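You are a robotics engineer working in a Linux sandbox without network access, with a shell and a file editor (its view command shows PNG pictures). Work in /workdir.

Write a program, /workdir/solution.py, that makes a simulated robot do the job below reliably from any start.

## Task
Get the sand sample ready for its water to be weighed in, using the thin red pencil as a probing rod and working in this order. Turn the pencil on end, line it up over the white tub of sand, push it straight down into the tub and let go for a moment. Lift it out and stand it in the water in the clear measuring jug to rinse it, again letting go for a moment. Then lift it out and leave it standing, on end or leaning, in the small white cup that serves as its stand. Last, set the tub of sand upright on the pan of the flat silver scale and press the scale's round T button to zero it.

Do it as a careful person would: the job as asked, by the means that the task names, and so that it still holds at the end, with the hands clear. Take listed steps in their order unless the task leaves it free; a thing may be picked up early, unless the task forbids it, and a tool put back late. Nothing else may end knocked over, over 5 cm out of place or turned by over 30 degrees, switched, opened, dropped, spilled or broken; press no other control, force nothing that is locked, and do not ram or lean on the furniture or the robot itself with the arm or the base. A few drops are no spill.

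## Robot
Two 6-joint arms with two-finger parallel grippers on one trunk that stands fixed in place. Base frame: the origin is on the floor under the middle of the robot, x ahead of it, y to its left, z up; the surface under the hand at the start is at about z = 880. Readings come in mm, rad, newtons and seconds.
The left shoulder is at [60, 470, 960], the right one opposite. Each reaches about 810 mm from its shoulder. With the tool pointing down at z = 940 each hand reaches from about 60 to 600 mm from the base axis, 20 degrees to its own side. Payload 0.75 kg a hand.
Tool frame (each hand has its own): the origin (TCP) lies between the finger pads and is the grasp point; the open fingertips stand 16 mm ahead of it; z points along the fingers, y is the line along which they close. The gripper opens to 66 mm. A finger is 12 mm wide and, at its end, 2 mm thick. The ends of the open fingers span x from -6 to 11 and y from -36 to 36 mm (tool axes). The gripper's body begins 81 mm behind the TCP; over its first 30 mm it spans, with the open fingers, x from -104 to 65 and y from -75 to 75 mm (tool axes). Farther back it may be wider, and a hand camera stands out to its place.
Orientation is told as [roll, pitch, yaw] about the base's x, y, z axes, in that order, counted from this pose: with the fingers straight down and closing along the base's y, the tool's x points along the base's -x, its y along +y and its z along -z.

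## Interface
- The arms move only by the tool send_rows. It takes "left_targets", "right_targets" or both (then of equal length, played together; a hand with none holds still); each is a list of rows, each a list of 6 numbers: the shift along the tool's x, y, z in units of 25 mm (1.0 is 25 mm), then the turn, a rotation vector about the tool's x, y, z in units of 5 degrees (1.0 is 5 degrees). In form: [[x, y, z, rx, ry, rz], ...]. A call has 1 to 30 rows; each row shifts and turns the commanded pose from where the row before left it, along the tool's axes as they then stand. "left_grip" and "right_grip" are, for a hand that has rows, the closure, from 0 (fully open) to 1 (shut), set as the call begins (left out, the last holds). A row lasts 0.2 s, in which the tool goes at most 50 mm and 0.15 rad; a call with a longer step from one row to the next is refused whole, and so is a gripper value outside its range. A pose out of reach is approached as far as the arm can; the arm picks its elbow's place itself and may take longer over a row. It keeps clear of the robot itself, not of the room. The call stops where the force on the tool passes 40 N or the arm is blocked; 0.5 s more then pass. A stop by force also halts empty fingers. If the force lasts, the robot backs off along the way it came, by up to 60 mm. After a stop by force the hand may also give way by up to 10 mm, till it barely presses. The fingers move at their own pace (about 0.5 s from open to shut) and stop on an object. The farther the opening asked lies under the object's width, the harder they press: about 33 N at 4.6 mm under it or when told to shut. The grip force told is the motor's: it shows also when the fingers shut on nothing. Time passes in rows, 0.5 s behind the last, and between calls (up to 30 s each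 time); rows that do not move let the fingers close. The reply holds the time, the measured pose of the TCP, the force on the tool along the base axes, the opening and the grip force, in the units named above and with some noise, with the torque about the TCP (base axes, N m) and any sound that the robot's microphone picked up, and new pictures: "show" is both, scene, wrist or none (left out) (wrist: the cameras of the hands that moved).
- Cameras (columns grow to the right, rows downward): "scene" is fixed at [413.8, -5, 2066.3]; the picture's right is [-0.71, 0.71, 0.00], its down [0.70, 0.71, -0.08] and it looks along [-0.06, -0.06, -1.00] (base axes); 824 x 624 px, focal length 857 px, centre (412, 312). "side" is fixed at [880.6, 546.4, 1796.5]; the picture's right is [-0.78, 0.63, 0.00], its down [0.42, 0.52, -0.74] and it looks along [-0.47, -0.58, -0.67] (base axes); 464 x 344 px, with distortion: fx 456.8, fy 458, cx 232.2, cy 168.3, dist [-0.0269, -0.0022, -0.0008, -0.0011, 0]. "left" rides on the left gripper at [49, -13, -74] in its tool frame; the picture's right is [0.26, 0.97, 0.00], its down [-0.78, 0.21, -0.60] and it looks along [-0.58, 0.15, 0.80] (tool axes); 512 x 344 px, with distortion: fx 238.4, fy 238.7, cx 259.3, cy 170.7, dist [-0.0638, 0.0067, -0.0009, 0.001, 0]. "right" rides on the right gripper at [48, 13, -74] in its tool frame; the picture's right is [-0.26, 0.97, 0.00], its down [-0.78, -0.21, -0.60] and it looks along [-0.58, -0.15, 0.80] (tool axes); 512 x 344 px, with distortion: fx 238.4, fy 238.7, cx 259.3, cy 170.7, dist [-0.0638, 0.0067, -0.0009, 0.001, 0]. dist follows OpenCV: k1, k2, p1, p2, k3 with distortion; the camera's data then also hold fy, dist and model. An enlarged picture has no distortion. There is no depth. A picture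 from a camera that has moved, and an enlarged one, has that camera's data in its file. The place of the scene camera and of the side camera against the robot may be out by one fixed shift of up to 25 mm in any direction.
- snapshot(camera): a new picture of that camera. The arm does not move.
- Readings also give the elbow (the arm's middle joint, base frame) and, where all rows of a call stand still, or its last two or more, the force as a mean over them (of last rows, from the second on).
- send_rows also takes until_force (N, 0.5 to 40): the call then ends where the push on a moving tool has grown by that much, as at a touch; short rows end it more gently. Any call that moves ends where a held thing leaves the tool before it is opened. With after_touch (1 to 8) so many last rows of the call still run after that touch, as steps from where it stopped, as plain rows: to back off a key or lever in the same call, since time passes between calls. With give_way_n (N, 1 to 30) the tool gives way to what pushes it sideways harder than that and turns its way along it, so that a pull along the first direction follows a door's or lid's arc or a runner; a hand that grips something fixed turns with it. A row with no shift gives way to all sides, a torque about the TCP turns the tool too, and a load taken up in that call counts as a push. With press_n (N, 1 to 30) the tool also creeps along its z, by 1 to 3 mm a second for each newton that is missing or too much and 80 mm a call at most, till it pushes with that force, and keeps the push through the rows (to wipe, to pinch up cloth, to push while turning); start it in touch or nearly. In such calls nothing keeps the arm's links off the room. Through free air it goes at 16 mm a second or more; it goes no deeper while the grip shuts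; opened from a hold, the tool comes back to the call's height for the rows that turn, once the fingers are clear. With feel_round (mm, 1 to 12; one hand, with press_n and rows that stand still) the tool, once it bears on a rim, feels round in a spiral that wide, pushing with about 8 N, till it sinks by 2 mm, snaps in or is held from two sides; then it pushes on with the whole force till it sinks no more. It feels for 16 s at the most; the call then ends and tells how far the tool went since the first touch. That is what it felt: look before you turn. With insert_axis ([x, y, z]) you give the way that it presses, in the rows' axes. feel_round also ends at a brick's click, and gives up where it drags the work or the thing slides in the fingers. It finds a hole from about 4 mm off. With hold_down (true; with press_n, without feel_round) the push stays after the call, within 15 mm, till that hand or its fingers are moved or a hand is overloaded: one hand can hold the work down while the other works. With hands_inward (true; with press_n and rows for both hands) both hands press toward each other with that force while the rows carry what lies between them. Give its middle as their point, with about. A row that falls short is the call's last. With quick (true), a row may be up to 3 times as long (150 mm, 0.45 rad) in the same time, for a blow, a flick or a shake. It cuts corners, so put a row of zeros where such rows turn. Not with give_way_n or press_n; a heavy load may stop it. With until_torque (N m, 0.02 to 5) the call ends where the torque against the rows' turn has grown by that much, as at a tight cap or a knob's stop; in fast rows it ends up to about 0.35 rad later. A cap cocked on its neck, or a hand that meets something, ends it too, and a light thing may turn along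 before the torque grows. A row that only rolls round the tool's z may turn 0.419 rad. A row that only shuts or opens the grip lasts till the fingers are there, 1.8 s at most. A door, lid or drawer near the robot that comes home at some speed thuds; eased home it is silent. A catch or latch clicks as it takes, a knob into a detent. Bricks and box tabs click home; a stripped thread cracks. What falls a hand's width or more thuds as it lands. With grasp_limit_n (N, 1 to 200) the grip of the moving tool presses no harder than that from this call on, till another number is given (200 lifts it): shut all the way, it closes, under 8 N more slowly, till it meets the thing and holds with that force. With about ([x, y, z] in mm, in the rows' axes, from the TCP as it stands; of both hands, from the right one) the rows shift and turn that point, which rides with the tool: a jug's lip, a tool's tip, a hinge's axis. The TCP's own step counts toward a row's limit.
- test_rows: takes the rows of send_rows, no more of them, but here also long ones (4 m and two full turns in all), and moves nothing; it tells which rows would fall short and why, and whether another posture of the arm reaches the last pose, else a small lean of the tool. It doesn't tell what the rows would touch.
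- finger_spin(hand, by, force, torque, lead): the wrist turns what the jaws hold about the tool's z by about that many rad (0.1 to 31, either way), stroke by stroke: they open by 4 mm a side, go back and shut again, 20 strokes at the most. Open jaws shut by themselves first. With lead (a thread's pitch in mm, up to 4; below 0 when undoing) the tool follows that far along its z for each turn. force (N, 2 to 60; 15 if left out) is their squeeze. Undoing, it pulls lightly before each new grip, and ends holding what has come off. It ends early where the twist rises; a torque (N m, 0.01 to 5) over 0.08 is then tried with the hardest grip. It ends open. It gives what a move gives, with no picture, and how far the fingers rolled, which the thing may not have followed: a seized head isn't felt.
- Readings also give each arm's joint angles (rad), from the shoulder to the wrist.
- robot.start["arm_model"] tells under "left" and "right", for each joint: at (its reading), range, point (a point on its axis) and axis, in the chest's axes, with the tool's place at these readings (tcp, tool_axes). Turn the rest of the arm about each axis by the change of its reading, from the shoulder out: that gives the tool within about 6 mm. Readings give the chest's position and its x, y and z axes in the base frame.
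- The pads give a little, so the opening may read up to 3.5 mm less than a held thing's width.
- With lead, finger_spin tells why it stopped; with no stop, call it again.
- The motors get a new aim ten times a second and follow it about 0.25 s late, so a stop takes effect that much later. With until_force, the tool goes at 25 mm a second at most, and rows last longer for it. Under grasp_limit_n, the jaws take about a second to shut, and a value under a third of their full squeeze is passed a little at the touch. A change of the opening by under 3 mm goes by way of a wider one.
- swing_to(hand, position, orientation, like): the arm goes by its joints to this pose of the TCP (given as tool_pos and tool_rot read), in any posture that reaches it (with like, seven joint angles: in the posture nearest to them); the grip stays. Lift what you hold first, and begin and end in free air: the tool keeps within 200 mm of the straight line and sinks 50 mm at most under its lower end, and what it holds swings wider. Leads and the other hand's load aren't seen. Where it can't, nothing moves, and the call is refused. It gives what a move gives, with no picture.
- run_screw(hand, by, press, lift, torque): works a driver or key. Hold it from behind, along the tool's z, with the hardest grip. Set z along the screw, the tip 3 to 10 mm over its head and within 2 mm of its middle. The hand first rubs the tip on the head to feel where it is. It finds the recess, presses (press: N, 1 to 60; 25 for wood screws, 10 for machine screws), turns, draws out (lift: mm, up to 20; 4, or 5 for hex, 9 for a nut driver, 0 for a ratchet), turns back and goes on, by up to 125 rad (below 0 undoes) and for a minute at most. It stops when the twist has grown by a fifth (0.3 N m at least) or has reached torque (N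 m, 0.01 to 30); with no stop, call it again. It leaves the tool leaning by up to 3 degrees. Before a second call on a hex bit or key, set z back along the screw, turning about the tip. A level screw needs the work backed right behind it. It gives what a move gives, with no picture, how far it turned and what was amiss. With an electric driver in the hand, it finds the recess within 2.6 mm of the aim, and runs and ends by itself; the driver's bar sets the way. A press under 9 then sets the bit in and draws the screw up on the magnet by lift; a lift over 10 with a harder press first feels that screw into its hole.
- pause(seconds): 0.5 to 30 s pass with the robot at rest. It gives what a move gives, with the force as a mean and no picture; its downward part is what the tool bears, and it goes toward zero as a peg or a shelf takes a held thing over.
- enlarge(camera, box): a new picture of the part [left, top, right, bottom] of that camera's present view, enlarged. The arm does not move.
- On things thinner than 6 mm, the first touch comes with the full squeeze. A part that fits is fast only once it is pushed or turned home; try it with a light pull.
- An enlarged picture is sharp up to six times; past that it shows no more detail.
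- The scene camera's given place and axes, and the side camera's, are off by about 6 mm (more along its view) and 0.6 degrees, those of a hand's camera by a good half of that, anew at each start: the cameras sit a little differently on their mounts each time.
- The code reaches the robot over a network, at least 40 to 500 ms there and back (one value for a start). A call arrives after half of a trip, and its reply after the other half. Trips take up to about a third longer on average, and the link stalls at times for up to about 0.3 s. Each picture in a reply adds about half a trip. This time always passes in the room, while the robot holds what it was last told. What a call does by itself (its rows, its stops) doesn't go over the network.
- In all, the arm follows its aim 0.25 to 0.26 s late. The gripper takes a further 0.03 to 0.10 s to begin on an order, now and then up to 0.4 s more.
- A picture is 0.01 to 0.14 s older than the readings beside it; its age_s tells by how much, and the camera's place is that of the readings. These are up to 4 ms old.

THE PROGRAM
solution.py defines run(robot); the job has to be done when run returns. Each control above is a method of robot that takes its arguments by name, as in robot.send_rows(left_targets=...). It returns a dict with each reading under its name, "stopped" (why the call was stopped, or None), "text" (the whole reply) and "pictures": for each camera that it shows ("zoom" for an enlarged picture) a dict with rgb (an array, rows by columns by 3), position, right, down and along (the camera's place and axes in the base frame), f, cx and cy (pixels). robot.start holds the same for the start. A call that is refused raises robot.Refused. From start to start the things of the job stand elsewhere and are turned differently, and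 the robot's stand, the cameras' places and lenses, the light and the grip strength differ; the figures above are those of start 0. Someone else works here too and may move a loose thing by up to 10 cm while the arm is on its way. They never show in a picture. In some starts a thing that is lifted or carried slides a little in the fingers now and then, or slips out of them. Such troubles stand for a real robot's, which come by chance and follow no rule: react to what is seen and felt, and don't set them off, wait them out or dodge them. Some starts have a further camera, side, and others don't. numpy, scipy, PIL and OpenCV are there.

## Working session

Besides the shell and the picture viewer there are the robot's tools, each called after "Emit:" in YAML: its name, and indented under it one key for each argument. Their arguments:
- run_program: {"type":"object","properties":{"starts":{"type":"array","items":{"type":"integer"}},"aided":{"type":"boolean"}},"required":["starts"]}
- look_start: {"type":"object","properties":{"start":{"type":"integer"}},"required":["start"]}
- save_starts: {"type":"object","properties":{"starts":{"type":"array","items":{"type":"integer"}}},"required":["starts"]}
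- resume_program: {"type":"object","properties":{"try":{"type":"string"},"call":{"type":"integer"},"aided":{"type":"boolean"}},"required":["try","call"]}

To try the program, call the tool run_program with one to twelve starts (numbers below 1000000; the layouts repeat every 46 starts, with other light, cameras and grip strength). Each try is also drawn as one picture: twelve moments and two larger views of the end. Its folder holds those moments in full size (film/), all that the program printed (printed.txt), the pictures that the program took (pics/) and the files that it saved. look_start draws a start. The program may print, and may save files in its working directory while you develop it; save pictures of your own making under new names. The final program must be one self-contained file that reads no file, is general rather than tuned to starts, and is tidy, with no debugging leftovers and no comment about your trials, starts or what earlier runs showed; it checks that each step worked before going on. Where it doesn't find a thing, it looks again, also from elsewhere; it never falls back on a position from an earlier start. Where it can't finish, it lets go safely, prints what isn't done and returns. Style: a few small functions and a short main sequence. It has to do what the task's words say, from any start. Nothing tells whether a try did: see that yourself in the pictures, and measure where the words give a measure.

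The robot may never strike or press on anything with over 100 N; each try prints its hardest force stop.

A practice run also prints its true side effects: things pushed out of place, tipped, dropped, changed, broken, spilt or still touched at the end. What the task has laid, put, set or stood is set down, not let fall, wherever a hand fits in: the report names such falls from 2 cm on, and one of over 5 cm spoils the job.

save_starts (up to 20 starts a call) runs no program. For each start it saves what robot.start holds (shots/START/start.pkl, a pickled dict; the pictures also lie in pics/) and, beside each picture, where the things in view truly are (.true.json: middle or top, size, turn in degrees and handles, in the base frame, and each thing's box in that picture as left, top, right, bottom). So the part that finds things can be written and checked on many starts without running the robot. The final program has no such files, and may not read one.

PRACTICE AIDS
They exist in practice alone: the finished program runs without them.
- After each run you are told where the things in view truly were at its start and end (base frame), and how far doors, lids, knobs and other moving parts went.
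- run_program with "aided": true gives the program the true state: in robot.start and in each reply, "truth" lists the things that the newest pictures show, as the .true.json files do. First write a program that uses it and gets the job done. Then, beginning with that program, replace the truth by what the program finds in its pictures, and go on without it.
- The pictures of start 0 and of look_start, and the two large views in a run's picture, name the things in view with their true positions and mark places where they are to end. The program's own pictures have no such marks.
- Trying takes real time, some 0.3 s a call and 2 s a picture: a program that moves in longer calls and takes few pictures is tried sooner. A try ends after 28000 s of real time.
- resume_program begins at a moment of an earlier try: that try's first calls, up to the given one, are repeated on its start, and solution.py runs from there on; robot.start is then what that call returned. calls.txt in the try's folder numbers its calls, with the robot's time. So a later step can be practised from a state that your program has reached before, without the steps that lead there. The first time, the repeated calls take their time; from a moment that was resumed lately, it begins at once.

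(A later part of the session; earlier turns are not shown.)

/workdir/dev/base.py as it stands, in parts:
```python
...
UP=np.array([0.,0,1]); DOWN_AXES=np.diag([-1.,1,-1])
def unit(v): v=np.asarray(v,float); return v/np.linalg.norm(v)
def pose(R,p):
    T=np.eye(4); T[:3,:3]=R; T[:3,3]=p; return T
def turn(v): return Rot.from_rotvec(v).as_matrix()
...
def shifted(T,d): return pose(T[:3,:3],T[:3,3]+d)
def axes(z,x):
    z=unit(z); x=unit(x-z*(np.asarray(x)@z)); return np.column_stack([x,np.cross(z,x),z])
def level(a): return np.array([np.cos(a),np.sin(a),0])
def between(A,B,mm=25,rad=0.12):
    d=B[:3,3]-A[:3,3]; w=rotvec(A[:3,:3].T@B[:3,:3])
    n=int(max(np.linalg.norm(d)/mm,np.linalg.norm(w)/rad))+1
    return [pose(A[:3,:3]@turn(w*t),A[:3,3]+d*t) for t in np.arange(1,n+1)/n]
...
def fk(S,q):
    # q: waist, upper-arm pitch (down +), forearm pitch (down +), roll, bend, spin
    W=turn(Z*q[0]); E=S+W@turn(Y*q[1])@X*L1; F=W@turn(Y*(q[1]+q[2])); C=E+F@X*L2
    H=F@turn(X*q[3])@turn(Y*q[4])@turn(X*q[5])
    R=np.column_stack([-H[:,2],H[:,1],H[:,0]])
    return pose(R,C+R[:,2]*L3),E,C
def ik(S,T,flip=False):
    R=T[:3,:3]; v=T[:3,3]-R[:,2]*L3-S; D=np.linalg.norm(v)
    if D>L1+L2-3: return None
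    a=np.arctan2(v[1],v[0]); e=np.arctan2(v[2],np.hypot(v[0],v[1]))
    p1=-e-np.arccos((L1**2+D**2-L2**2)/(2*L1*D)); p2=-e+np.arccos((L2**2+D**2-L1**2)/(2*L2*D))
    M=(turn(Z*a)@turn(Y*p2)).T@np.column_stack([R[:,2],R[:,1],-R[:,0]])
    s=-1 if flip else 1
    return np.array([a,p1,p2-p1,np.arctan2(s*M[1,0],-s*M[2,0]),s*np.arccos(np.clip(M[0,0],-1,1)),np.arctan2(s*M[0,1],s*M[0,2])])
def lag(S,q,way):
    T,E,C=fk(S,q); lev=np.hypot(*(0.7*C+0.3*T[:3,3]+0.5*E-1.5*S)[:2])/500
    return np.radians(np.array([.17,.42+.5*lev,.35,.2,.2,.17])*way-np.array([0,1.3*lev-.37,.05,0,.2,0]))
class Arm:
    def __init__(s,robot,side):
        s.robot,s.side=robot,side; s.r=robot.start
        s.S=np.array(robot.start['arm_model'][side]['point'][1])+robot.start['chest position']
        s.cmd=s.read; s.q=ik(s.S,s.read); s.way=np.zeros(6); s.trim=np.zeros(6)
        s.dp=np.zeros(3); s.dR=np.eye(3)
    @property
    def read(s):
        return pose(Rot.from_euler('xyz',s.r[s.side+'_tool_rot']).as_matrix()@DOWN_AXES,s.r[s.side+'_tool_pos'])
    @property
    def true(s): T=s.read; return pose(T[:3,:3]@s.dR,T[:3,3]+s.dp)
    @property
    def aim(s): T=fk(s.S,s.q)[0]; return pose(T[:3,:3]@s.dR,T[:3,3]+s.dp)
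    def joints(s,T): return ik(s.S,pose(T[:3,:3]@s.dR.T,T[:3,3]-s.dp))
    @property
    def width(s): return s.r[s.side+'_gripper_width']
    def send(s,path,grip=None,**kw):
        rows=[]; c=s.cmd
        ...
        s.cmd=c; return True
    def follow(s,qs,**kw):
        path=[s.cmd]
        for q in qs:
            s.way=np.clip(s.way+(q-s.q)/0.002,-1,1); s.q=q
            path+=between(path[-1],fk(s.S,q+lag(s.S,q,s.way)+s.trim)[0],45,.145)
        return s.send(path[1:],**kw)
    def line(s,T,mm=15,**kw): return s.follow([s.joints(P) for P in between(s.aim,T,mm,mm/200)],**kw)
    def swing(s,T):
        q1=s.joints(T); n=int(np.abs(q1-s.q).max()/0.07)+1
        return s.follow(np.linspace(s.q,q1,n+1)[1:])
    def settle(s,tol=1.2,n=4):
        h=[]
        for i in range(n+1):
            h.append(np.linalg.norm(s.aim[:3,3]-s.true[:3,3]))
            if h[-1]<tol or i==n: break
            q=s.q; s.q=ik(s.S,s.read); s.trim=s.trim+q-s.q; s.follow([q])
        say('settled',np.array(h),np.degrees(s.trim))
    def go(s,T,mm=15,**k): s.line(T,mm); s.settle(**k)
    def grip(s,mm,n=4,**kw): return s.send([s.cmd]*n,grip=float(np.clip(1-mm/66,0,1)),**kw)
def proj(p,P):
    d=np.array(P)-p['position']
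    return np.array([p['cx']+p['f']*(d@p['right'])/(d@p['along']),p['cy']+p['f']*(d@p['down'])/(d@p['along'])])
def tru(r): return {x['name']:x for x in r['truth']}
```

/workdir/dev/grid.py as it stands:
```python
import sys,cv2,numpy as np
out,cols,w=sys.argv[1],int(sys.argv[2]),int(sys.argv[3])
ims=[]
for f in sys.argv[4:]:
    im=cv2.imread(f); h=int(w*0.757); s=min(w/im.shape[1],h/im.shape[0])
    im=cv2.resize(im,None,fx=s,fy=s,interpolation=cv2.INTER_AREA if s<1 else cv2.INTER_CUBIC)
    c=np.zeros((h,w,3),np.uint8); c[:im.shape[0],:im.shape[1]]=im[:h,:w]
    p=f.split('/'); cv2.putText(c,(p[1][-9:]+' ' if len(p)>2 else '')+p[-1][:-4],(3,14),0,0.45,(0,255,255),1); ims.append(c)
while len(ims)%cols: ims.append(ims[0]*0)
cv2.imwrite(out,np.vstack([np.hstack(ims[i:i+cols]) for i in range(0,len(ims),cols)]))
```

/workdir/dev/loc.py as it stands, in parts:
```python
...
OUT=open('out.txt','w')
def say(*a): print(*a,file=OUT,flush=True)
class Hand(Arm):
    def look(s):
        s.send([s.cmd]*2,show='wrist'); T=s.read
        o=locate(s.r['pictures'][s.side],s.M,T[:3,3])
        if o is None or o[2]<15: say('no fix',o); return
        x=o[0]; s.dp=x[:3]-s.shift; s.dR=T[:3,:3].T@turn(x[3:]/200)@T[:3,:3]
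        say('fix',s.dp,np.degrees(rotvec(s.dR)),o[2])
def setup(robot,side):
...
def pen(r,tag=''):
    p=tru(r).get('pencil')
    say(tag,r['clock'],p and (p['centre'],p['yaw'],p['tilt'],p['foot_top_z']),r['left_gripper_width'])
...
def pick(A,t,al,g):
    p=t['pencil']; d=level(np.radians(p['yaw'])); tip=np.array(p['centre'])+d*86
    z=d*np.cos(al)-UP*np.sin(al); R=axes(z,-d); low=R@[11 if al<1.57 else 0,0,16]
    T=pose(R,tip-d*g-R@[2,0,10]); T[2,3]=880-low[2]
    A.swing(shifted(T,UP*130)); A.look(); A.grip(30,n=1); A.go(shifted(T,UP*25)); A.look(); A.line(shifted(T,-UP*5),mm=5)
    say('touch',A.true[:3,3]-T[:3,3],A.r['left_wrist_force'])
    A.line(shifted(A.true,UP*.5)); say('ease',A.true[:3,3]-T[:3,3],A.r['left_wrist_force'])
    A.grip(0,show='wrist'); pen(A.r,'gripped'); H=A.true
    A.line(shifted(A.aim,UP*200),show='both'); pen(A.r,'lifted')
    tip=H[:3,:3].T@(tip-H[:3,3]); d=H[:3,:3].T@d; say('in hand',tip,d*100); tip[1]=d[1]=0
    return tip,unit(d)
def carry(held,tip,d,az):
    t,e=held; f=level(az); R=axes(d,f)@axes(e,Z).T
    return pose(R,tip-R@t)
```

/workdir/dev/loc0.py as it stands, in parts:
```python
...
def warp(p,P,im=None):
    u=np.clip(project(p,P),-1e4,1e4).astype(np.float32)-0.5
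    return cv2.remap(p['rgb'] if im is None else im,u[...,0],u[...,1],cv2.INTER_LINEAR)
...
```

View /workdir/dev/a.png

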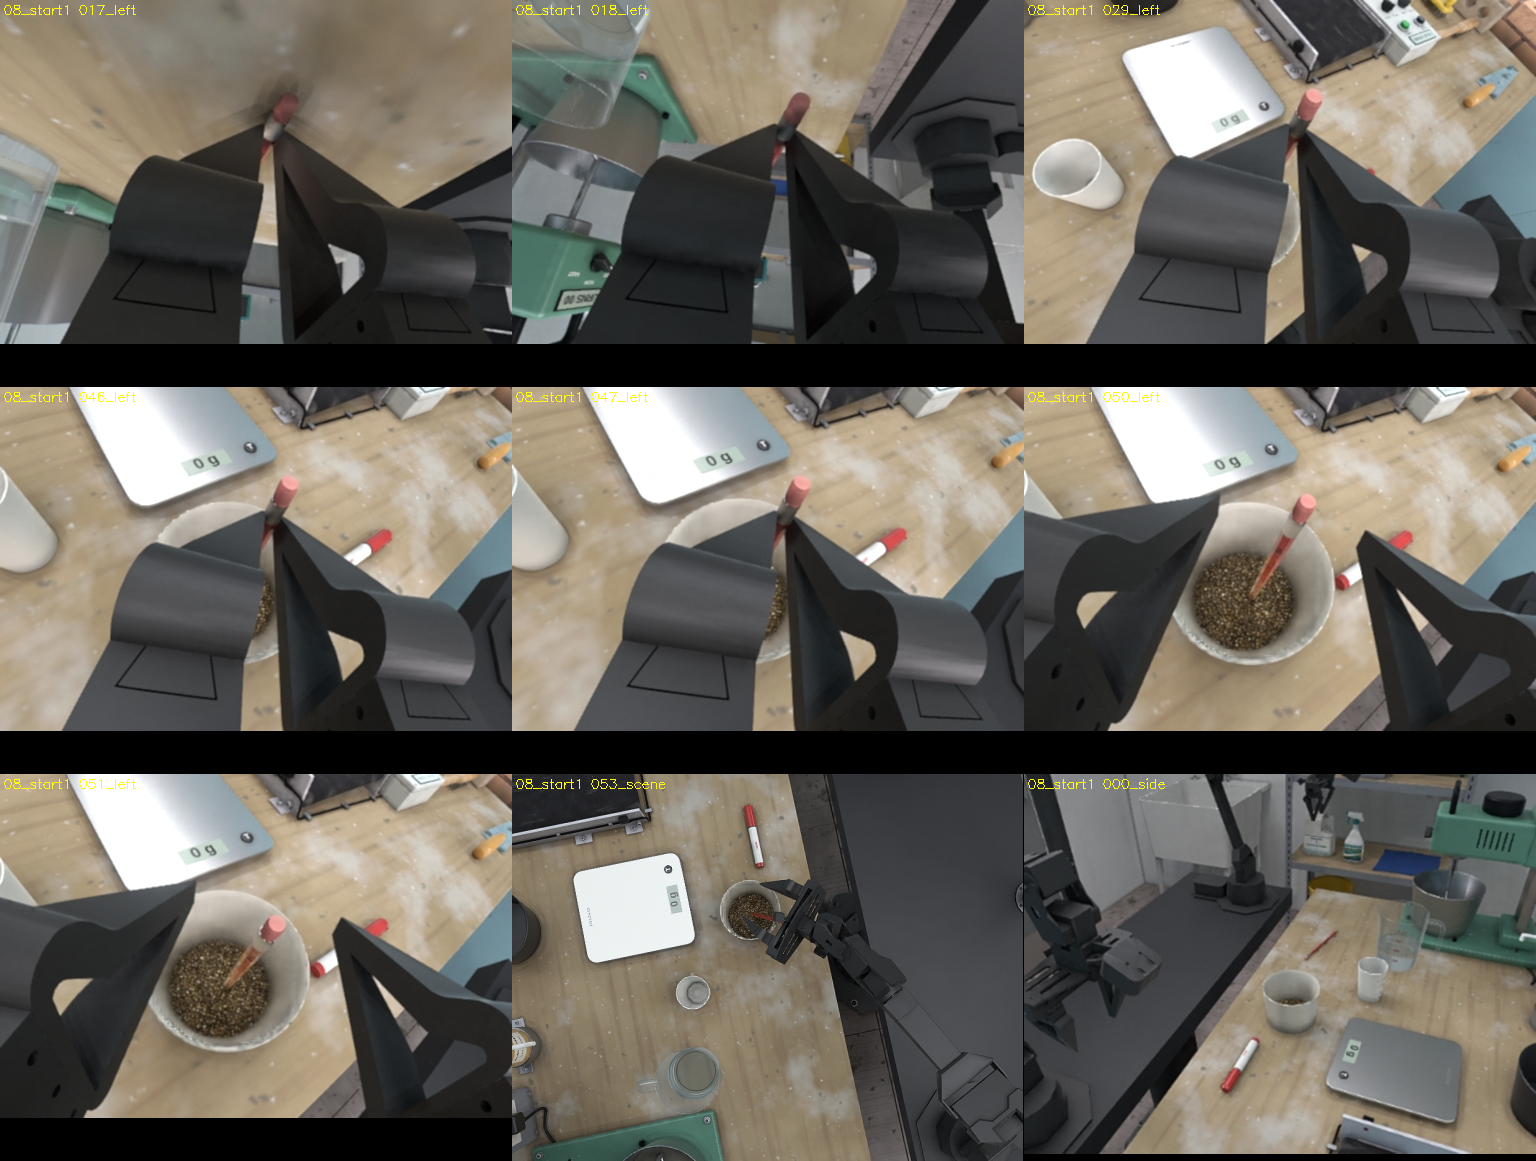

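```bash
cd /workdir; python3 - <<'E'
s=open('dev/base.py').read()
s=s.replace("[.17,.42+.5*lev,.35,.2,.2,.17]","[.19,.49+.56*lev,.4,.25,.23,.2]")
s=s.replace("s.trim=np.zeros(6)\n","s.trim=np.zeros((2,6))\n")
s=s.replace("+s.trim)[0]","+(s.trim*s.share).sum(0))[0]")
s=s.replace("s.trim=s.trim+q-s.q;","s.trim=s.trim+(q-s.q)*np.where(abs(s.way)<1,1,s.share);")
s=s.replace("    @property\n    def width","    @property\n    def share(s): return np.array([1+s.way,1-s.way])/2\n    @property\n    def width")
s=s.replace("np.degrees(s.trim))","*np.degrees(s.trim))")
open('dev/base.py','w').write(s)
E
cat > dev/exp4.py <<'E'
def run(robot):
    A,t=setup(robot,'left'); home=A.true; held=pick(A,t,np.radians(60),158)
    j=t['measuring jug']; c=np.array(j['centre'])-14.7*level(np.radians(j['yaw']+180))*-1; c[2]=880
    c=np.array(j['centre'])-(np.array(j['handles'][0])-j['centre'])*14.7/80; c[2]=880
    az=np.arctan2(c[1]-A.S[1],c[0]-A.S[0])+np.radians(15)
    H=lambda h:carry(held,c+UP*h,unit(-UP+.04*level(az)),az)
    A.swing(shifted(H(170),-level(az)*120)); A.look(); A.go(H(165)); A.look(); pen(A.r,'above')
    A.go(H(30)); A.look(); pen(A.r,'in'); say(A.r['left_wrist_force'])
    for h in range(20,-14,-5):
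        A.line(H(h),show='wrist' if h<10 else 'none'); say(h,A.true[:3,3]-A.aim[:3,3],A.r['left_wrist_force'],A.r['left_wrist_torque']); pen(A.r,'push')
    A.line(shifted(A.true,UP*.5))
    A.grip(66,n=1,show='both'); pen(A.r,'open')
    for i in range(5): A.send([A.cmd]*1,show='wrist'); pen(A.r,'wait')
    A.line(shifted(A.true,UP*60-level(az)*60),show='both'); pen(A.r,'back'); A.swing(home)
    B=Hand(robot,'right'); B.M=A.M; B.shift=A.shift
    def TB(c,z0,az,b=np.radians(55)):
        f=level(az); return pose(axes(f*np.sin(b)-UP*np.cos(b),UP),[*(np.array(c[:2])+57*np.cross(UP,f)[:2]),z0+85-10])
    c=t['sand tub']['centre']; T=TB(c,880,np.arctan2(c[1]+470,c[0]-60)+np.radians(-20))
    B.swing(shifted(T,UP*100)); B.look(); B.grip(30,n=1); B.go(shifted(T,UP*45)); B.look(); B.go(T); B.look(); B.grip(0,show='both')
    tub=lambda g:say(g,tru(B.r).get('sand tub'),B.width,B.r['right_wrist_force'],B.r['right_wrist_torque'],B.true[:3,3]-B.aim[:3,3])
    tub('grip'); B.line(shifted(T,UP*45),mm=8,show='both'); tub('lift'); B.settle(); B.look(); tub('lift')
    c=t['kitchen scale pan']['top']; T=TB(c,898,np.arctan2(c[1]+470,c[0]-60)+np.radians(-20))
    B.go(shifted(T,UP*27)); B.look(); tub('over'); B.line(shifted(T,-UP*5),mm=5,show='both'); tub('down'); B.line(B.true); B.grip(30,show='both'); tub('open')
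    B.line(shifted(T,UP*60),show='both'); tub('up')
    b=np.array(t['kitchen scale tare button']['handles'][0]); az=np.arctan2(b[1]+470,b[0]-60)-np.radians(20); f=level(az); be=np.radians(30)
    R=axes(f*np.sin(be)-UP*np.cos(be),UP); T=pose(R,b-R@[-4,0,16])
    B.swing(shifted(T,UP*130)); B.grip(0,n=1); B.look(); B.go(shifted(T,UP*25)); B.look()
    for h in(5,0,-3,-6,-9):
        B.line(shifted(T,UP*h),mm=5,show='wrist'); say(h,B.true[:3,3]-T[:3,3],B.r['right_wrist_force'],tru(B.r).get('kitchen scale tare button',{}).get('now'),B.r.get('sound'),[k for k in B.r if 'sound' in k or 'hear' in k])
    B.line(shifted(T,UP*60),show='both'); say(B.r['text']); B.look()
E
cat dev/base.py dev/loc.py dev/exp4.py > solution.py
```

```text
(no output)
```

Emit:
run_program:
  starts: [1]
  aided: true

```text
start 1: the program crashed; ended at 134 s after 72 calls; force stops 3, the hardest at 40 N; side effects: mortar tub was pushed out of place; scale was pushed out of place; picture: runs/009_start1/film.png
truly, at the start (base frame, mm): pencil middle [401.0, 220.0, 884.0], turned 76.0 degrees; sand tub middle [422.0, -81.0, 923.0], turned -57.0 degrees; measuring jug middle [615.0, 214.0, 952.0], turned -4.0 degrees; dosing cup middle [565.0, 56.0, 923.0], turned 68.0 degrees; kitchen scale pan top [678.0, -147.0, 898.0], turned -90.0 degrees; kitchen scale tare button middle [573.0, -212.0, 899.0], slid to -0.0 (shut 0.0, open 2.0); mixer switch middle [616.0, 410.0, 1157.0], turned to -60.0 degrees (shut -60.0, open 60.0); marker pen middle [380.0, -247.0, 889.0], turned -90.0 degrees; gauging trowel middle [380.0, -805.0, 908.0], turned -90.0 degrees; belt start button middle [604.0, -606.0, 943.0], slid to -0.0 (shut 0.0, open 4.0); belt stop button middle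 [604.0, -672.0, 943.0], slid to -0.0 (shut 0.0, open 4.0); mixer paddle middle [690.0, 410.0, 977.0], turned to -0.0 degrees (shut 0.0, open 360.0); mixing bowl middle [690.0, 410.0, 965.0], turned -90.0 degrees; belt direction switch middle [667.0, -606.0, 944.0], turned to -35.0 degrees (shut -35.0, open 35.0)
truly, at the end (base frame, mm): pencil middle [591.0, 216.0, 951.0], turned -3.0 degrees; sand tub middle [670.0, -135.0, 923.0], turned -77.0 degrees; measuring jug middle [615.0, 214.0, 952.0], turned -4.0 degrees; dosing cup middle [565.0, 56.0, 923.0], turned 68.0 degrees; kitchen scale pan top [842.0, -208.0, 898.0], turned -108.0 degrees; kitchen scale tare button middle [723.0, -238.0, 899.0], slid to -0.0 (shut 0.0, open 2.0); kitchen scale middle [825.0, -203.0, 889.0], turned -108.0 degrees; mixer switch middle [616.0, 410.0, 1157.0], turned to -60.0 degrees (shut -60.0, open 60.0); plasticiser pump middle [928.0, 90.0, 1085.0], slid to -0.0 (shut 0.0, open 13.0); marker pen middle [380.0, -247.0, 889.0], turned -90.0 degrees; mortar tub middle [1030.0, -174.0, 927.0], turned -74.0 degrees; mortar mixer plug middle [946.0, 230.0, 995.0], turned -90.0 degrees; mixer paddle middle [690.0, 410.0, 977.0], turned to -0.0 degrees (shut 0.0, open 360.0); mixing bowl middle [690.0, 410.0, 965.0], turned -90.0 degrees; mortar mixer cord middle [920.0, 270.0, 902.0]
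truly, parts that move: kitchen scale tare button slides from 0 (shut) to 2 (open) mm: -0 at the start, -0 to -0 on the way, -0 at the end; mixer switch turns from -60 (shut) to 60 (open) degrees: -60 at the start, -60 to -60 on the way, -60 at the end; belt start button slides from 0 (shut) to 4 (open) mm: -0 at the start, -0 to -0 on the way, -0 at the end; belt stop button slides from 0 (shut) to 4 (open) mm: -0 at the start, -0 to -0 on the way, -0 at the end; mixer paddle turns from 0 (shut) to 360 (open) degrees: -0 at the start, -0 to -0 on the way, -0 at the end; belt direction switch turns from -35 (shut) to 35 (open) degrees: -35 at the start, -35 to -35 on the way, -35 at the end; mixer head slides from 0 (shut) to 170 (open) mm: 0 at the start, 0 to 0 on the way, 0 at the end; plasticiser pump slides from 0 (shut) to 13 (open) mm: -0 at the start, -0 to -0 on the way, -0 at the end
Traceback (most recent call last):
  File "solution.py", line 195, in run
    B.line(shifted(T,UP*60),show='both'); tub('up')
    ~~~~~~^^^^^^^^^^^^^^^^^^^^^^^^^^^^^^
  File "solution.py", line 71, in line
    def line(s,T,mm=15,**kw): return s.follow([s.joints(P) for P in between(s.aim,T,mm,mm/200)],**kw)
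                                     ~~~~~~~~^^^^^^^^^^^^^^^^^^^^^^^^^^^^^^^^^^^^^^^^^^^^^^^^^^^^^^^^
  File "solution.py", line 68, in follow
    s.way=np.clip(s.way+(q-s.q)/0.002,-1,1); s.q=q
                         ~^~~~
TypeError: unsupported operand type(s) for -: 'NoneType' and 'float'
```

```bash
cd /workdir; R=$(ls -d runs/* | tail -1); cat $R/out.txt | sed "s/'name': 'sand tub', //; s/'size': \[120.0, 117.0, 85.0\], //; s/, 'box': [^]]*]//" | grep -v '^left_\|^chest\|^right_'; ls $R/pics | grep png | tr '\n' ' '
```

```text
shift [  4. -21.   0.]
fix [ 0.6 -9.3  1.7] [ 0.3 -1.   1.7] 122
settled [2.5 1.3 2.4 2.5 1.8] [ 0.  -0.2  0.1 -0.3 -0.4 -0.3] [-0.  -0.1 -0.1 -0.5  0.4  0.1]
fix [ 1.4 -9.   2.7] [ 0.4 -1.   2. ] 72
touch [0.2 0.  2.2] [10.1, -13.3, 17.7]
ease [ 1.3 -0.9  3.7] [-1.0, 2.9, -8.5]
gripped 26.5 ([401.0, 220.0, 885.0], 76.0, 2, [880.0, 889.0]) 6.6
lifted 30.3 ([398.0, 219.0, 1079.0], 76.0, 2, [1074.0, 1083.0]) 6.6
in hand [-130.3    2.3   99.2] [-86.6  -0.1  50.1]
fix [-6.5  5.7  3.7] [-0.2  0.8  2.1] 19
settled [3.1 2.1 5.6 2.5 1.4] [-0.   0.8 -0.9 -0.3  1.2 -0.1] [ 0.   0.1 -1.9  0.1  0.7  0.3]
fix [-7.2  0.3  4.4] [0.5 0.5 2.9] 24
above 55.5 ([600.0, 209.0, 1136.0], 21.0, 92, [1050.0, 1222.0]) 6.6
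settled [4.  1.4 7.1 1.5 1.5] [-0.2  0.3 -0.9 -1.9  0.4  1.9] [-0.1  0.2 -0.9 -1.8  0.8  2. ]
fix [-6.7 -0.2  4.2] [0.1 0.4 3.1] 79
in 64.2 ([598.0, 211.0, 1001.0], -2.0, 92, [915.0, 1087.0]) 6.6
[-3.5, 4.4, -1.5]
20 [-0.3 -0.4 -0.2] [3.2, -1.5, 6.4] [0.05, 0.17, 0.29]
push 65.7 ([598.0, 213.0, 990.0], -5.0, 92, [904.0, 1076.0]) 6.6
15 [ 0.1 -0.8 -0. ] [3.0, -2.2, 6.7] [0.12, 0.15, 0.31]
push 66.8 ([599.0, 212.0, 985.0], -3.0, 92, [899.0, 1071.0]) 6.6
10 [ 0.7 -1.2 -0.1] [2.1, -2.3, 6.4] [0.09, 0.16, 0.3]
push 67.8 ([599.0, 212.0, 980.0], -4.0, 92, [894.0, 1066.0]) 6.6
5 [ 0.3 -1.1 -0. ] [3.0, -2.9, 5.8] [0.06, 0.12, 0.3]
push 68.8 ([599.0, 212.0, 976.0], -3.0, 93, [889.0, 1062.0]) 6.6
0 [-0.2 -1.1 -0.1] [2.3, -2.5, 5.7] [0.1, 0.1, 0.29]
push 70.0 ([598.0, 212.0, 970.0], -3.0, 93, [884.0, 1057.0]) 6.6
-5 [ 0.3 -1.7  4.5] [2.5, -1.4, 7.3] [0.1, 0.1, 0.36]
push 71.1 ([599.0, 212.0, 970.0], 0.0, 93, [884.0, 1056.0]) 6.6
-10 [ 0.5 -2.   9.2] [2.2, -3.8, 9.8] [0.12, 0.07, 0.32]
push 72.4 ([599.0, 211.0, 970.0], 3.0, 92, [884.0, 1056.0]) 6.6
open 75.0 ([591.0, 216.0, 951.0], -3.0, 130, [882.0, 1020.0]) 65.6
wait 76.3 ([591.0, 216.0, 951.0], -3.0, 130, [882.0, 1020.0]) 65.6
wait 77.5 ([591.0, 216.0, 951.0], -3.0, 130, [882.0, 1020.0]) 65.6
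wait 78.7 ([591.0, 216.0, 951.0], -3.0, 130, [882.0, 1020.0]) 65.6
wait 79.8 ([591.0, 216.0, 951.0], -3.0, 130, [882.0, 1020.0]) 65.6
wait 81.0 ([591.0, 216.0, 951.0], -3.0, 130, [882.0, 1020.0]) 65.6
back 83.3 ([591.0, 216.0, 951.0], -3.0, 130, [882.0, 1020.0]) 65.6
fix [ 2.8 -3.7  0.4] [ 0.4 -0.1  2.8] 177
settled [0.5] [0. 0. 0. 0. 0. 0.] [0. 0. 0. 0. 0. 0.]
fix [ 3.2 -3.3  0.7] [ 0.4 -0.1  2.8] 170
settled [8.5 8.4 8.3 8.4 7.5] [-0.2  2.7  0.6  1.7 -0.3  0.5] [ 0.   0.   0.3  0.9 -0.3  0. ]
fix [ 2.6 -2.9  1.1] [ 0.4 -0.   2.9] 145
grip {'centre': [417.0, -78.0, 930.0], 'yaw': -59.0, 'tilt': 9, 'foot_top_z': [876.0, 983.0]} 6.6 [-3.2, -2.0, 25.6] [-0.73, 0.31, -0.18] [-0.1  1.2  5.3]
lift {'centre': [416.0, -73.0, 941.0], 'yaw': -56.0, 'tilt': 7, 'foot_top_z': [888.0, 994.0]} 4.0 [2.0, 0.7, -11.4] [0.27, 0.0, 0.33] [ -1.7  -2.5 -12.9]
settled [13.2  1. ] [-0.1  2.7  0.6  0.4 -0.3  0.5] [ 0.1 -0.7 -0.2  0.9 -0.3 -0.7]
fix [ 3.1 -3.4  0.5] [ 0.4 -0.1  2.9] 157
lift {'centre': [420.0, -71.0, 956.0], 'yaw': -54.0, 'tilt': 8, 'foot_top_z': [903.0, 1010.0]} 4.0 [2.5, 2.6, -9.4] [0.15, 0.16, -0.05] [-0.5 -0.3  1.3]
STOP stopped in row 1 (right hand): the force on the tool passed its limit at 40 N (the readings are from after the stop); the commanded pose is now the measured one
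settled [35.5 14.1  0. ] [-0.1  0.5  0.6 -0.5 -0.7  0.2] [-0.6 -2.3  0.6 -0.2 -0.3 -0.9]
fix [ 0.8 -3.2  0.6] [ 0.3 -0.1  2.8] 82
over {'centre': [673.0, -141.0, 938.0], 'yaw': -77.0, 'tilt': 6, 'foot_top_z': [888.0, 988.0]} 4.4 [-18.9, -15.8, -7.1] [0.18, -0.3, 0.21] [ 0.2 -0.2  0.4]
STOP stopped in row 3 (right hand): the force on the tool passed its limit at 40 N (the readings are from after the stop); the commanded pose is now the measured one
down {'centre': [672.0, -139.0, 931.0], 'yaw': -77.0, 'tilt': 7, 'foot_top_z': [880.0, 982.0]} 4.3 [12.5, 11.8, 2.1] [0.06, 0.04, -0.06] [-0. -0.  0.]
STOP stopped in row 2 (right hand): the force on the tool passed its limit at 40 N (the readings are from after the stop); the commanded pose is now the measured one
open {'centre': [670.0, -135.0, 923.0], 'yaw': -77.0, 'tilt': 0, 'foot_top_z': [880.0, 965.0]} 30.3 [-20.1, -16.9, -3.5] [0.25, -0.07, 0.15] [ 0.7 -0.1  2.7]
000_left.png 000_right.png 000_scene.png 000_side.png 001_zoom.png 002_zoom.png 003_zoom.png 004_zoom.png 008_left.png 016_left.png 020_left.png 022_left.png 022_scene.png 028_left.png 035_left.png 043_left.png 048_left.png 049_left.png 050_left.png 051_left.png 054_left.png 054_scene.png 055_left.png 056_left.png 057_left.png 058_left.png 059_left.png 061_left.png 061_scene.png 066_right.png 069_right.png 077_right.png 078_right.png 078_scene.png 079_right.png 079_scene.png 081_right.png 086_right.png 087_right.png 087_scene.png 089_right.png 089_scene.png 
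```

```bash
cd /workdir; R=$(ls -d runs/* | tail -1)/pics; python3 dev/grid.py dev/a.png 3 512 $R/035_left.png $R/051_left.png $R/054_left.png $R/061_left.png $R/061_scene.png $R/069_right.png $R/077_right.png $R/078_right.png $R/081_right.png
```

```text
(no output)
```

View /workdir/dev/a.png

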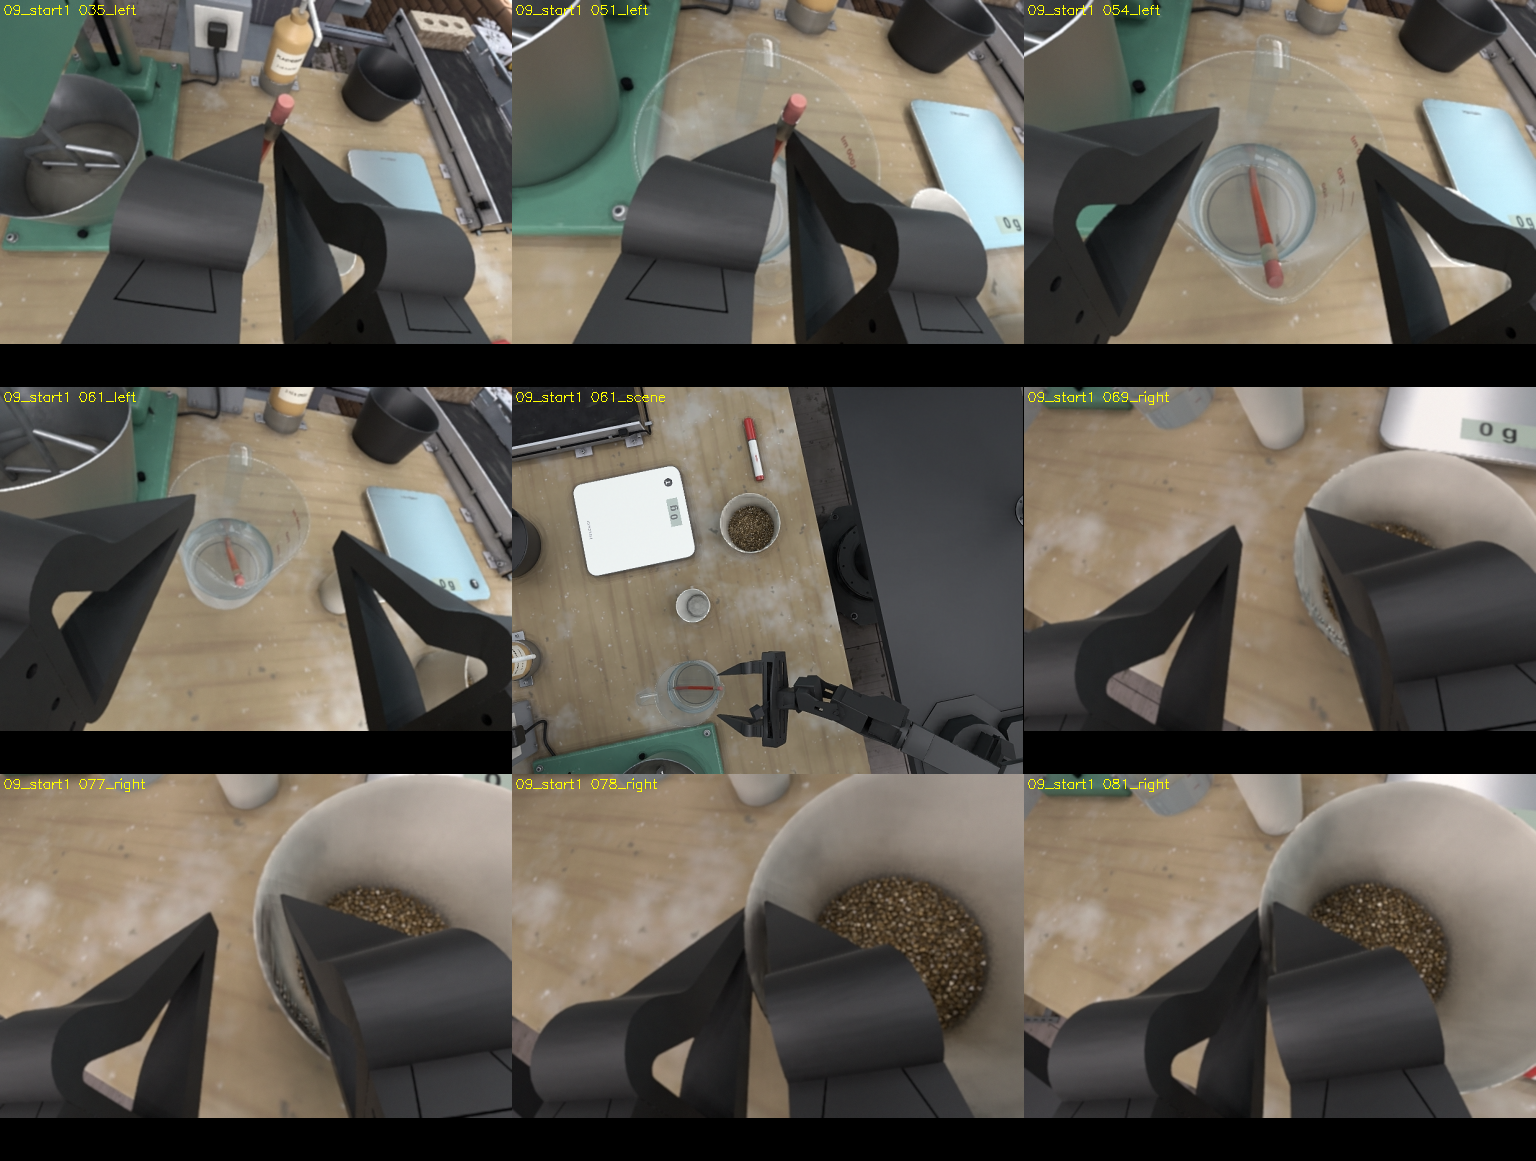

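```bash
cd /workdir
python3 - <<'E'
s=open('dev/base.py').read()
i,j=s.index('    def follow'),s.index('    def line')
s=s[:i]+'''    def follow(s,qs,**kw):
        path=[s.cmd]
        for q in qs:
            free=np.clip(s.stuck,q-0.0015,q+0.0015); s.way=np.where(free==s.stuck,s.way,np.sign(free-s.stuck)); s.stuck=free; s.q=q
            path+=between(path[-1],fk(s.S,q+lag(s.S,q,s.way)+s.trim)[0],45,.145)
        return s.send(path[1:],**kw)
'''+s[j:]
i,j=s.index('    def settle'),s.index('    def go')
s=s[:i]+'''    def settle(s,tol=2,n=3):
        h=[]
        for i in range(n+1):
            h.append(np.linalg.norm(s.aim[:3,3]-s.true[:3,3]))
            if h[-1]<tol or i==n: break
            s.stuck=ik(s.S,s.read); e=s.q-s.stuck; s.trim=s.trim+np.where(abs(e)>0.0015,0.8*e,0); s.follow([s.q])
        say('settled',np.array(h),np.degrees(s.trim))
'''+s[j:]
s=s.replace("s.trim=np.zeros((2,6))\n","s.trim=np.zeros(6); s.stuck=s.q\n")
open('dev/base.py','w').write(s)
E
cat > dev/exp5.py <<'E'
def run(robot):
    A,t=setup(robot,'left'); home=A.true; Zs=[]
    B=Hand(robot,'right')
    for roll in(0,90):
        R=turn(Z*.9)@axes(X,-UP)@turn(Z*np.radians(roll)); T=pose(R,[420,-60,1150]); T=pose(turn(Y*0)@R,T[:3,3])
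        B.swing(shifted(T,UP*20)); B.settle(); u=proj(robot.start['pictures']['scene'],T[:3,3]-R[:,2]*80)
        Zs.append((B.read,robot.enlarge(camera='scene',box=[int(u[0]-170),int(u[1]-128),int(u[0]+170),int(u[1]+128)])['pictures']['zoom']))
    pickle.dump(Zs,open('hand.pkl','wb')); B.swing(pose(DOWN_AXES,[300,-470,1160]))
    held=pick(A,t,np.radians(55),160)
    j=t['measuring jug']; c=np.array(j['centre'])-(np.array(j['handles'][0])-j['centre'])*14.7/80; c[2]=884
    az=np.arctan2(c[1]-A.S[1],c[0]-A.S[0])+np.radians(20)
    H=lambda h:carry(held,c+UP*h,-UP,az)
    A.swing(shifted(H(170),-level(az)*120)); A.look(); A.go(H(165)); A.go(H(30)); A.look()
    for rt,la in((30,180),(30,140),(38,220),(20,180),(20,230),(10,140)):
        u=level(az+np.radians(la)); tip=c+u*rt; d=unit(tip-(c+u*50+UP*141)); T=carry(held,tip,d,az)
        A.go(shifted(T,UP*15-u*6)); A.line(shifted(T,-UP*6),mm=5); A.line(A.true,show='wrist'); say(rt,la,A.true[:3,3]-T[:3,3]); pen(A.r,'down')
        A.grip(30,n=1,show='wrist'); pen(A.r,'open')
        A.send([A.cmd]*15,show='wrist'); pen(A.r,'wait')
        A.grip(0,show='wrist'); pen(A.r,'shut')
        if A.width<3: break
        A.line(shifted(A.true,UP*15))
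E
cat dev/base.py dev/loc.py dev/exp5.py > solution.py
```

```text
(no output)
```

Emit:
run_program:
  starts: [1]
  aided: true

```text
start 1: the program ran to its end; ended at 98 s after 42 calls; force stops 0; side effects: none; picture: runs/010_start1/film.png
truly, at the start (base frame, mm): pencil middle [401.0, 220.0, 884.0], turned 76.0 degrees; sand tub middle [422.0, -81.0, 923.0], turned -57.0 degrees; measuring jug middle [615.0, 214.0, 952.0], turned -4.0 degrees; dosing cup middle [565.0, 56.0, 923.0], turned 68.0 degrees; kitchen scale pan top [678.0, -147.0, 898.0], turned -90.0 degrees; kitchen scale tare button middle [573.0, -212.0, 899.0], slid to -0.0 (shut 0.0, open 2.0); mixer switch middle [616.0, 410.0, 1157.0], turned to -60.0 degrees (shut -60.0, open 60.0); marker pen middle [380.0, -247.0, 889.0], turned -90.0 degrees; gauging trowel middle [380.0, -805.0, 908.0], turned -90.0 degrees; belt start button middle [604.0, -606.0, 943.0], slid to -0.0 (shut 0.0, open 4.0); belt stop button middle [604.0, -672.0, 943.0], slid to -0.0 (shut 0.0, open 4.0); mixer paddle middle [690.0, 410.0, 977.0], turned to -0.0 degrees (shut 0.0, open 360.0); mixing bowl middle [690.0, 410.0, 965.0], turned -90.0 degrees; belt direction switch middle [667.0, -606.0, 944.0], turned to -35.0 degrees (shut -35.0, open 35.0)
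truly, at the end (base frame, mm): pencil middle [590.0, 211.0, 951.0], turned -8.0 degrees; sand tub middle [422.0, -81.0, 923.0], turned -57.0 degrees; measuring jug middle [615.0, 214.0, 952.0], turned -4.0 degrees; dosing cup middle [565.0, 56.0, 923.0], turned 68.0 degrees; kitchen scale pan top [678.0, -147.0, 898.0], turned -90.0 degrees; kitchen scale tare button middle [573.0, -212.0, 899.0], slid to -0.0 (shut 0.0, open 2.0); mixer switch middle [616.0, 410.0, 1157.0], turned to -60.0 degrees (shut -60.0, open 60.0); mixer paddle middle [690.0, 410.0, 977.0], turned to -0.0 degrees (shut 0.0, open 360.0); mixing bowl middle [690.0, 410.0, 965.0], turned -90.0 degrees; mixer head middle [775.0, 410.0, 1180.0], slid to 0.0 (shut 0.0, open 170.0); marker pen middle [380.0, -247.0, 889.0], turned -90.0 degrees; gauging trowel middle [380.0, -805.0, 908.0], turned -90.0 degrees; mortar mixer plug middle [946.0, 230.0, 995.0], turned -90.0 degrees; belt start button middle [604.0, -606.0, 943.0], slid to -0.0 (shut 0.0, open 4.0); mortar mixer cord middle [920.0, 270.0, 902.0]; kitchen scale middle [660.0, -147.0, 889.0], turned -90.0 degrees
truly, parts that move: kitchen scale tare button slides from 0 (shut) to 2 (open) mm: -0 at the start, -0 to -0 on the way, -0 at the end; mixer switch turns from -60 (shut) to 60 (open) degrees: -60 at the start, -60 to -60 on the way, -60 at the end; belt start button slides from 0 (shut) to 4 (open) mm: -0 at the start, -0 to -0 on the way, -0 at the end; belt stop button slides from 0 (shut) to 4 (open) mm: -0 at the start, -0 to -0 on the way, -0 at the end; mixer paddle turns from 0 (shut) to 360 (open) degrees: -0 at the start, -0 to -0 on the way, -0 at the end; belt direction switch turns from -35 (shut) to 35 (open)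 degrees: -35 at the start, -35 to -35 on the way, -35 at the end; mixer head slides from 0 (shut) to 170 (open) mm: 0 at the start, 0 to 0 on the way, 0 at the end; plasticiser pump slides from 0 (shut) to 13 (open) mm: -0 at the start, -0 to -0 on the way, -0 at the end
```

```bash
cd /workdir; R=$(ls -d runs/* | tail -1); cat $R/out.txt; cat > dev/sil.py <<'E'
import sys; sys.path.insert(0,'dev')
from loc0 import *
Zs=pickle.load(open(sys.argv[1],'rb')); out=[]
for k,(T,p) in enumerate(Zs):
    a,b=np.meshgrid(np.arange(-240,50,1/3),np.arange(-130,130,1/3)); ax=T[:3,1] if k==0 else T[:3,0]
    P=T[:3,3]+[4,-21,0]+a[...,None]*T[:3,2]+b[...,None]*ax
    im=(255*(warp(p,P)[...,::-1]/255.)**.6).astype(np.uint8).copy()
    for v in range(-240,50,20): cv2.line(im,((v+240)*3,0),((v+240)*3,780),(0,255,0) if v==0 else (0,160,160),1); cv2.putText(im,str(v),((v+240)*3,12),0,.4,(0,255,255))
    for v in range(-120,130,20): cv2.line(im,(0,(v+130)*3),(870,(v+130)*3),(0,255,0) if v==0 else (0,160,160),1); cv2.putText(im,str(v),(0,(v+130)*3),0,.4,(0,255,255))
    out.append(im)
cv2.imwrite('dev/a.png',np.hstack(out))
E
python3 dev/sil.py $R/hand.pkl
```

```text
shift [  4. -21.   0.]
settled [2.5 2.6 0.6] [-0.2  0.  -0.1 -0.3  0.8  0.9]
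settled [2.9 1.6] [ 0.  -0.1  0.1  0.3  0.4  0.7]
fix [ 0.3 -9.3  1.3] [ 0.3 -1.1  1.7] 122
settled [1.8] [0. 0. 0. 0. 0. 0.]
fix [ 1.5 -9.1  2.2] [ 0.4 -1.   1.9] 66
touch [ 2.2 -0.6  1.3] [9.0, -15.9, 16.6]
ease [ 3.6 -0.2  4. ] [-2.4, -0.1, -8.0]
gripped 52.2 ([401.0, 220.0, 884.0], 77.0, 1, [880.0, 888.0]) 6.4
lifted 56.0 ([400.0, 221.0, 1064.0], 76.0, 2, [1057.0, 1070.0]) 6.4
in hand [-122.2    4.8  110.8] [-81.7   0.5  57.7]
fix [-7.8  0.1  3.7] [0.5 1.  2.8] 44
settled [16.4  4.5  1.3] [ 0.2  2.6 -7.5 -1.1  4.7  2. ]
settled [16.6  2.8  0.5] [ 0.1  0.1 -3.  -2.2  2.6  2.9]
fix [-6.3 -0.3  4.7] [0.4 0.5 3. ] 101
settled [5.8 1.3] [ 0.1 -0.4 -2.5 -4.3  1.6  5.1]
30 180 [ 4.8 -0.9 -4. ]
down 90.3 ([568.0, 214.0, 970.0], -6.0, 101, [885.0, 1055.0]) 6.4
open 91.7 ([590.0, 211.0, 951.0], -8.0, 129, [882.0, 1021.0]) 30.6
wait 95.7 ([590.0, 211.0, 951.0], -8.0, 129, [882.0, 1020.0]) 30.6
shut 97.7 ([590.0, 211.0, 951.0], -8.0, 129, [882.0, 1020.0]) 0.0
```

View /workdir/dev/a.png

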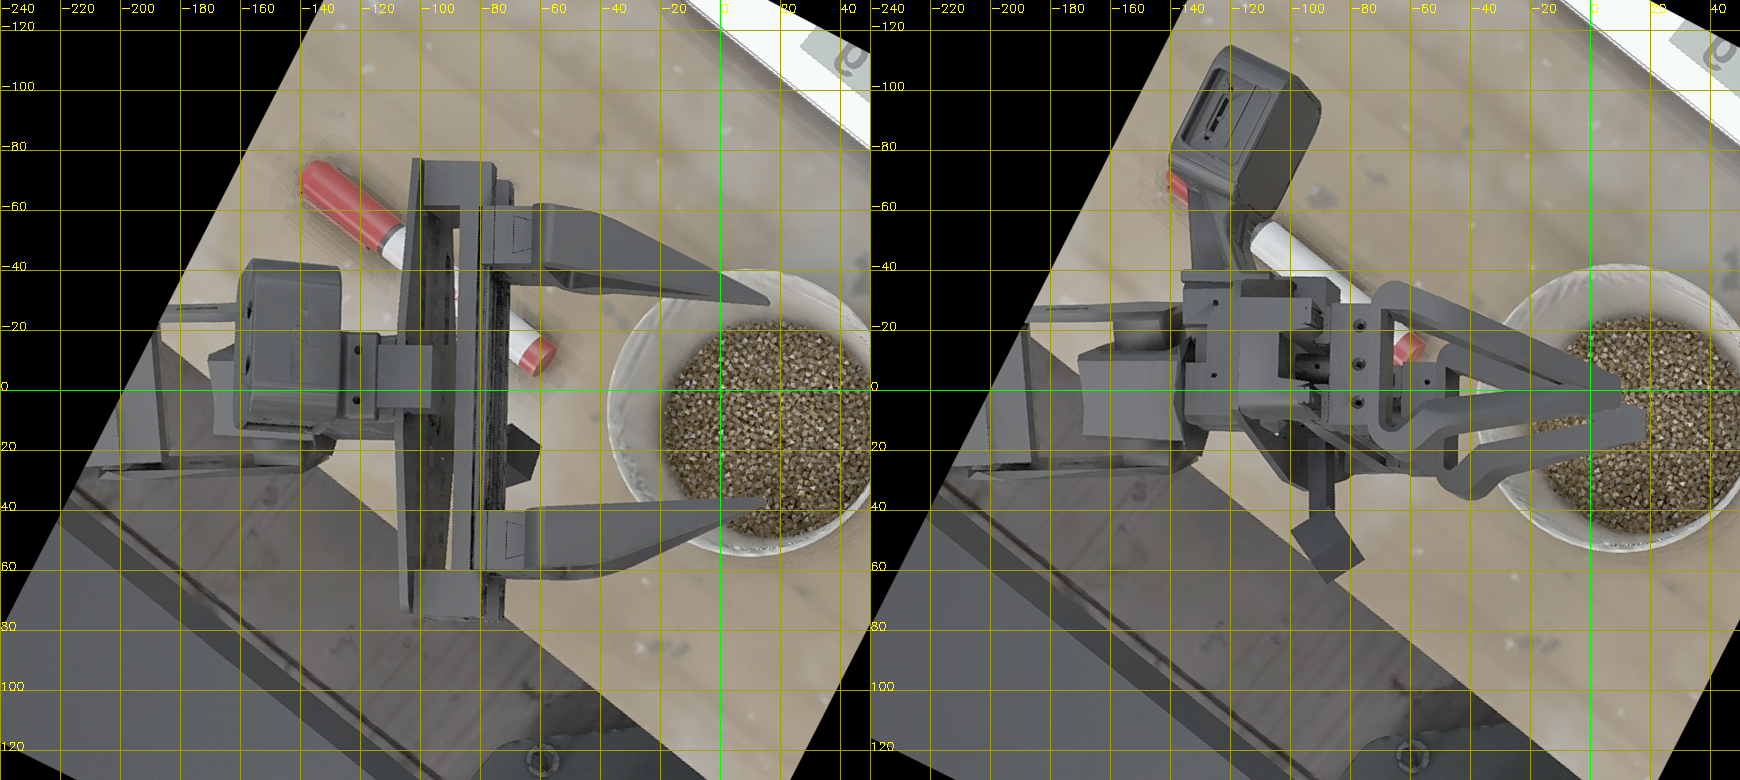

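```bash
cd /workdir
python3 - <<'E'
s=open('dev/base.py').read()
s=s.replace("    def go(","    def ease(s,**kw):\n        s.stuck=ik(s.S,s.read); return s.follow([s.stuck],**kw)\n    def go(")
open('dev/base.py','w').write(s)
s=open('dev/loc.py').read()
s=s.replace("A.line(shifted(A.true,UP*.5));","A.ease();")
open('dev/loc.py','w').write(s)
E
cat > dev/exp5.py <<'E'
def run(robot):
    A,t=setup(robot,'left'); home=A.true; Zs=[]
    held=pick(A,t,np.radians(55),160)
    j=t['measuring jug']; c=np.array(j['centre'])-(np.array(j['handles'][0])-j['centre'])*14.7/80; c[2]=884
    az=np.arctan2(c[1]-A.S[1],c[0]-A.S[0])+np.radians(20)
    H=lambda h,k=0:carry(held,c+UP*h,unit(-UP+k*level(az)),az)
    A.swing(shifted(H(170,.3),-level(az)*80)); A.look(); A.line(H(165,.3)); A.line(H(100,.2)); A.go(H(30)); A.look()
    p=tru(A.r)['pencil']; T=A.true; e=np.array(p['centre'])-(T[:3,3]+T[:3,:3]@(held[0]-held[1]*86)); say('err',e); held=(held[0]+T[:3,:3].T@e,held[1])
    say(c)
    for rt,la in((40,120),(40,235),(34,120),(34,235),(26,120),(26,235),(15,120),(0,120)):
        u=level(az+np.radians(la)); tip=c+u*rt; d=unit(tip-(c+u*53+UP*141)); T=carry(held,tip,d,az)
        A.go(shifted(T,UP*15-u*6)); A.line(shifted(T,-UP*5),mm=5); A.ease(show='wrist'); say(rt,la,A.true[:3,3]-T[:3,3],tip-86*d); pen(A.r,'down')
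        A.grip(30,n=1,show='wrist'); pen(A.r,'open')
        A.send([A.cmd]*15,show='wrist'); pen(A.r,'wait')
        A.grip(0,show='wrist'); pen(A.r,'shut')
        if A.width<3: break
        A.line(shifted(A.true,UP*15))
E
cat dev/base.py dev/loc.py dev/exp5.py > solution.py
```

```text
(no output)
```

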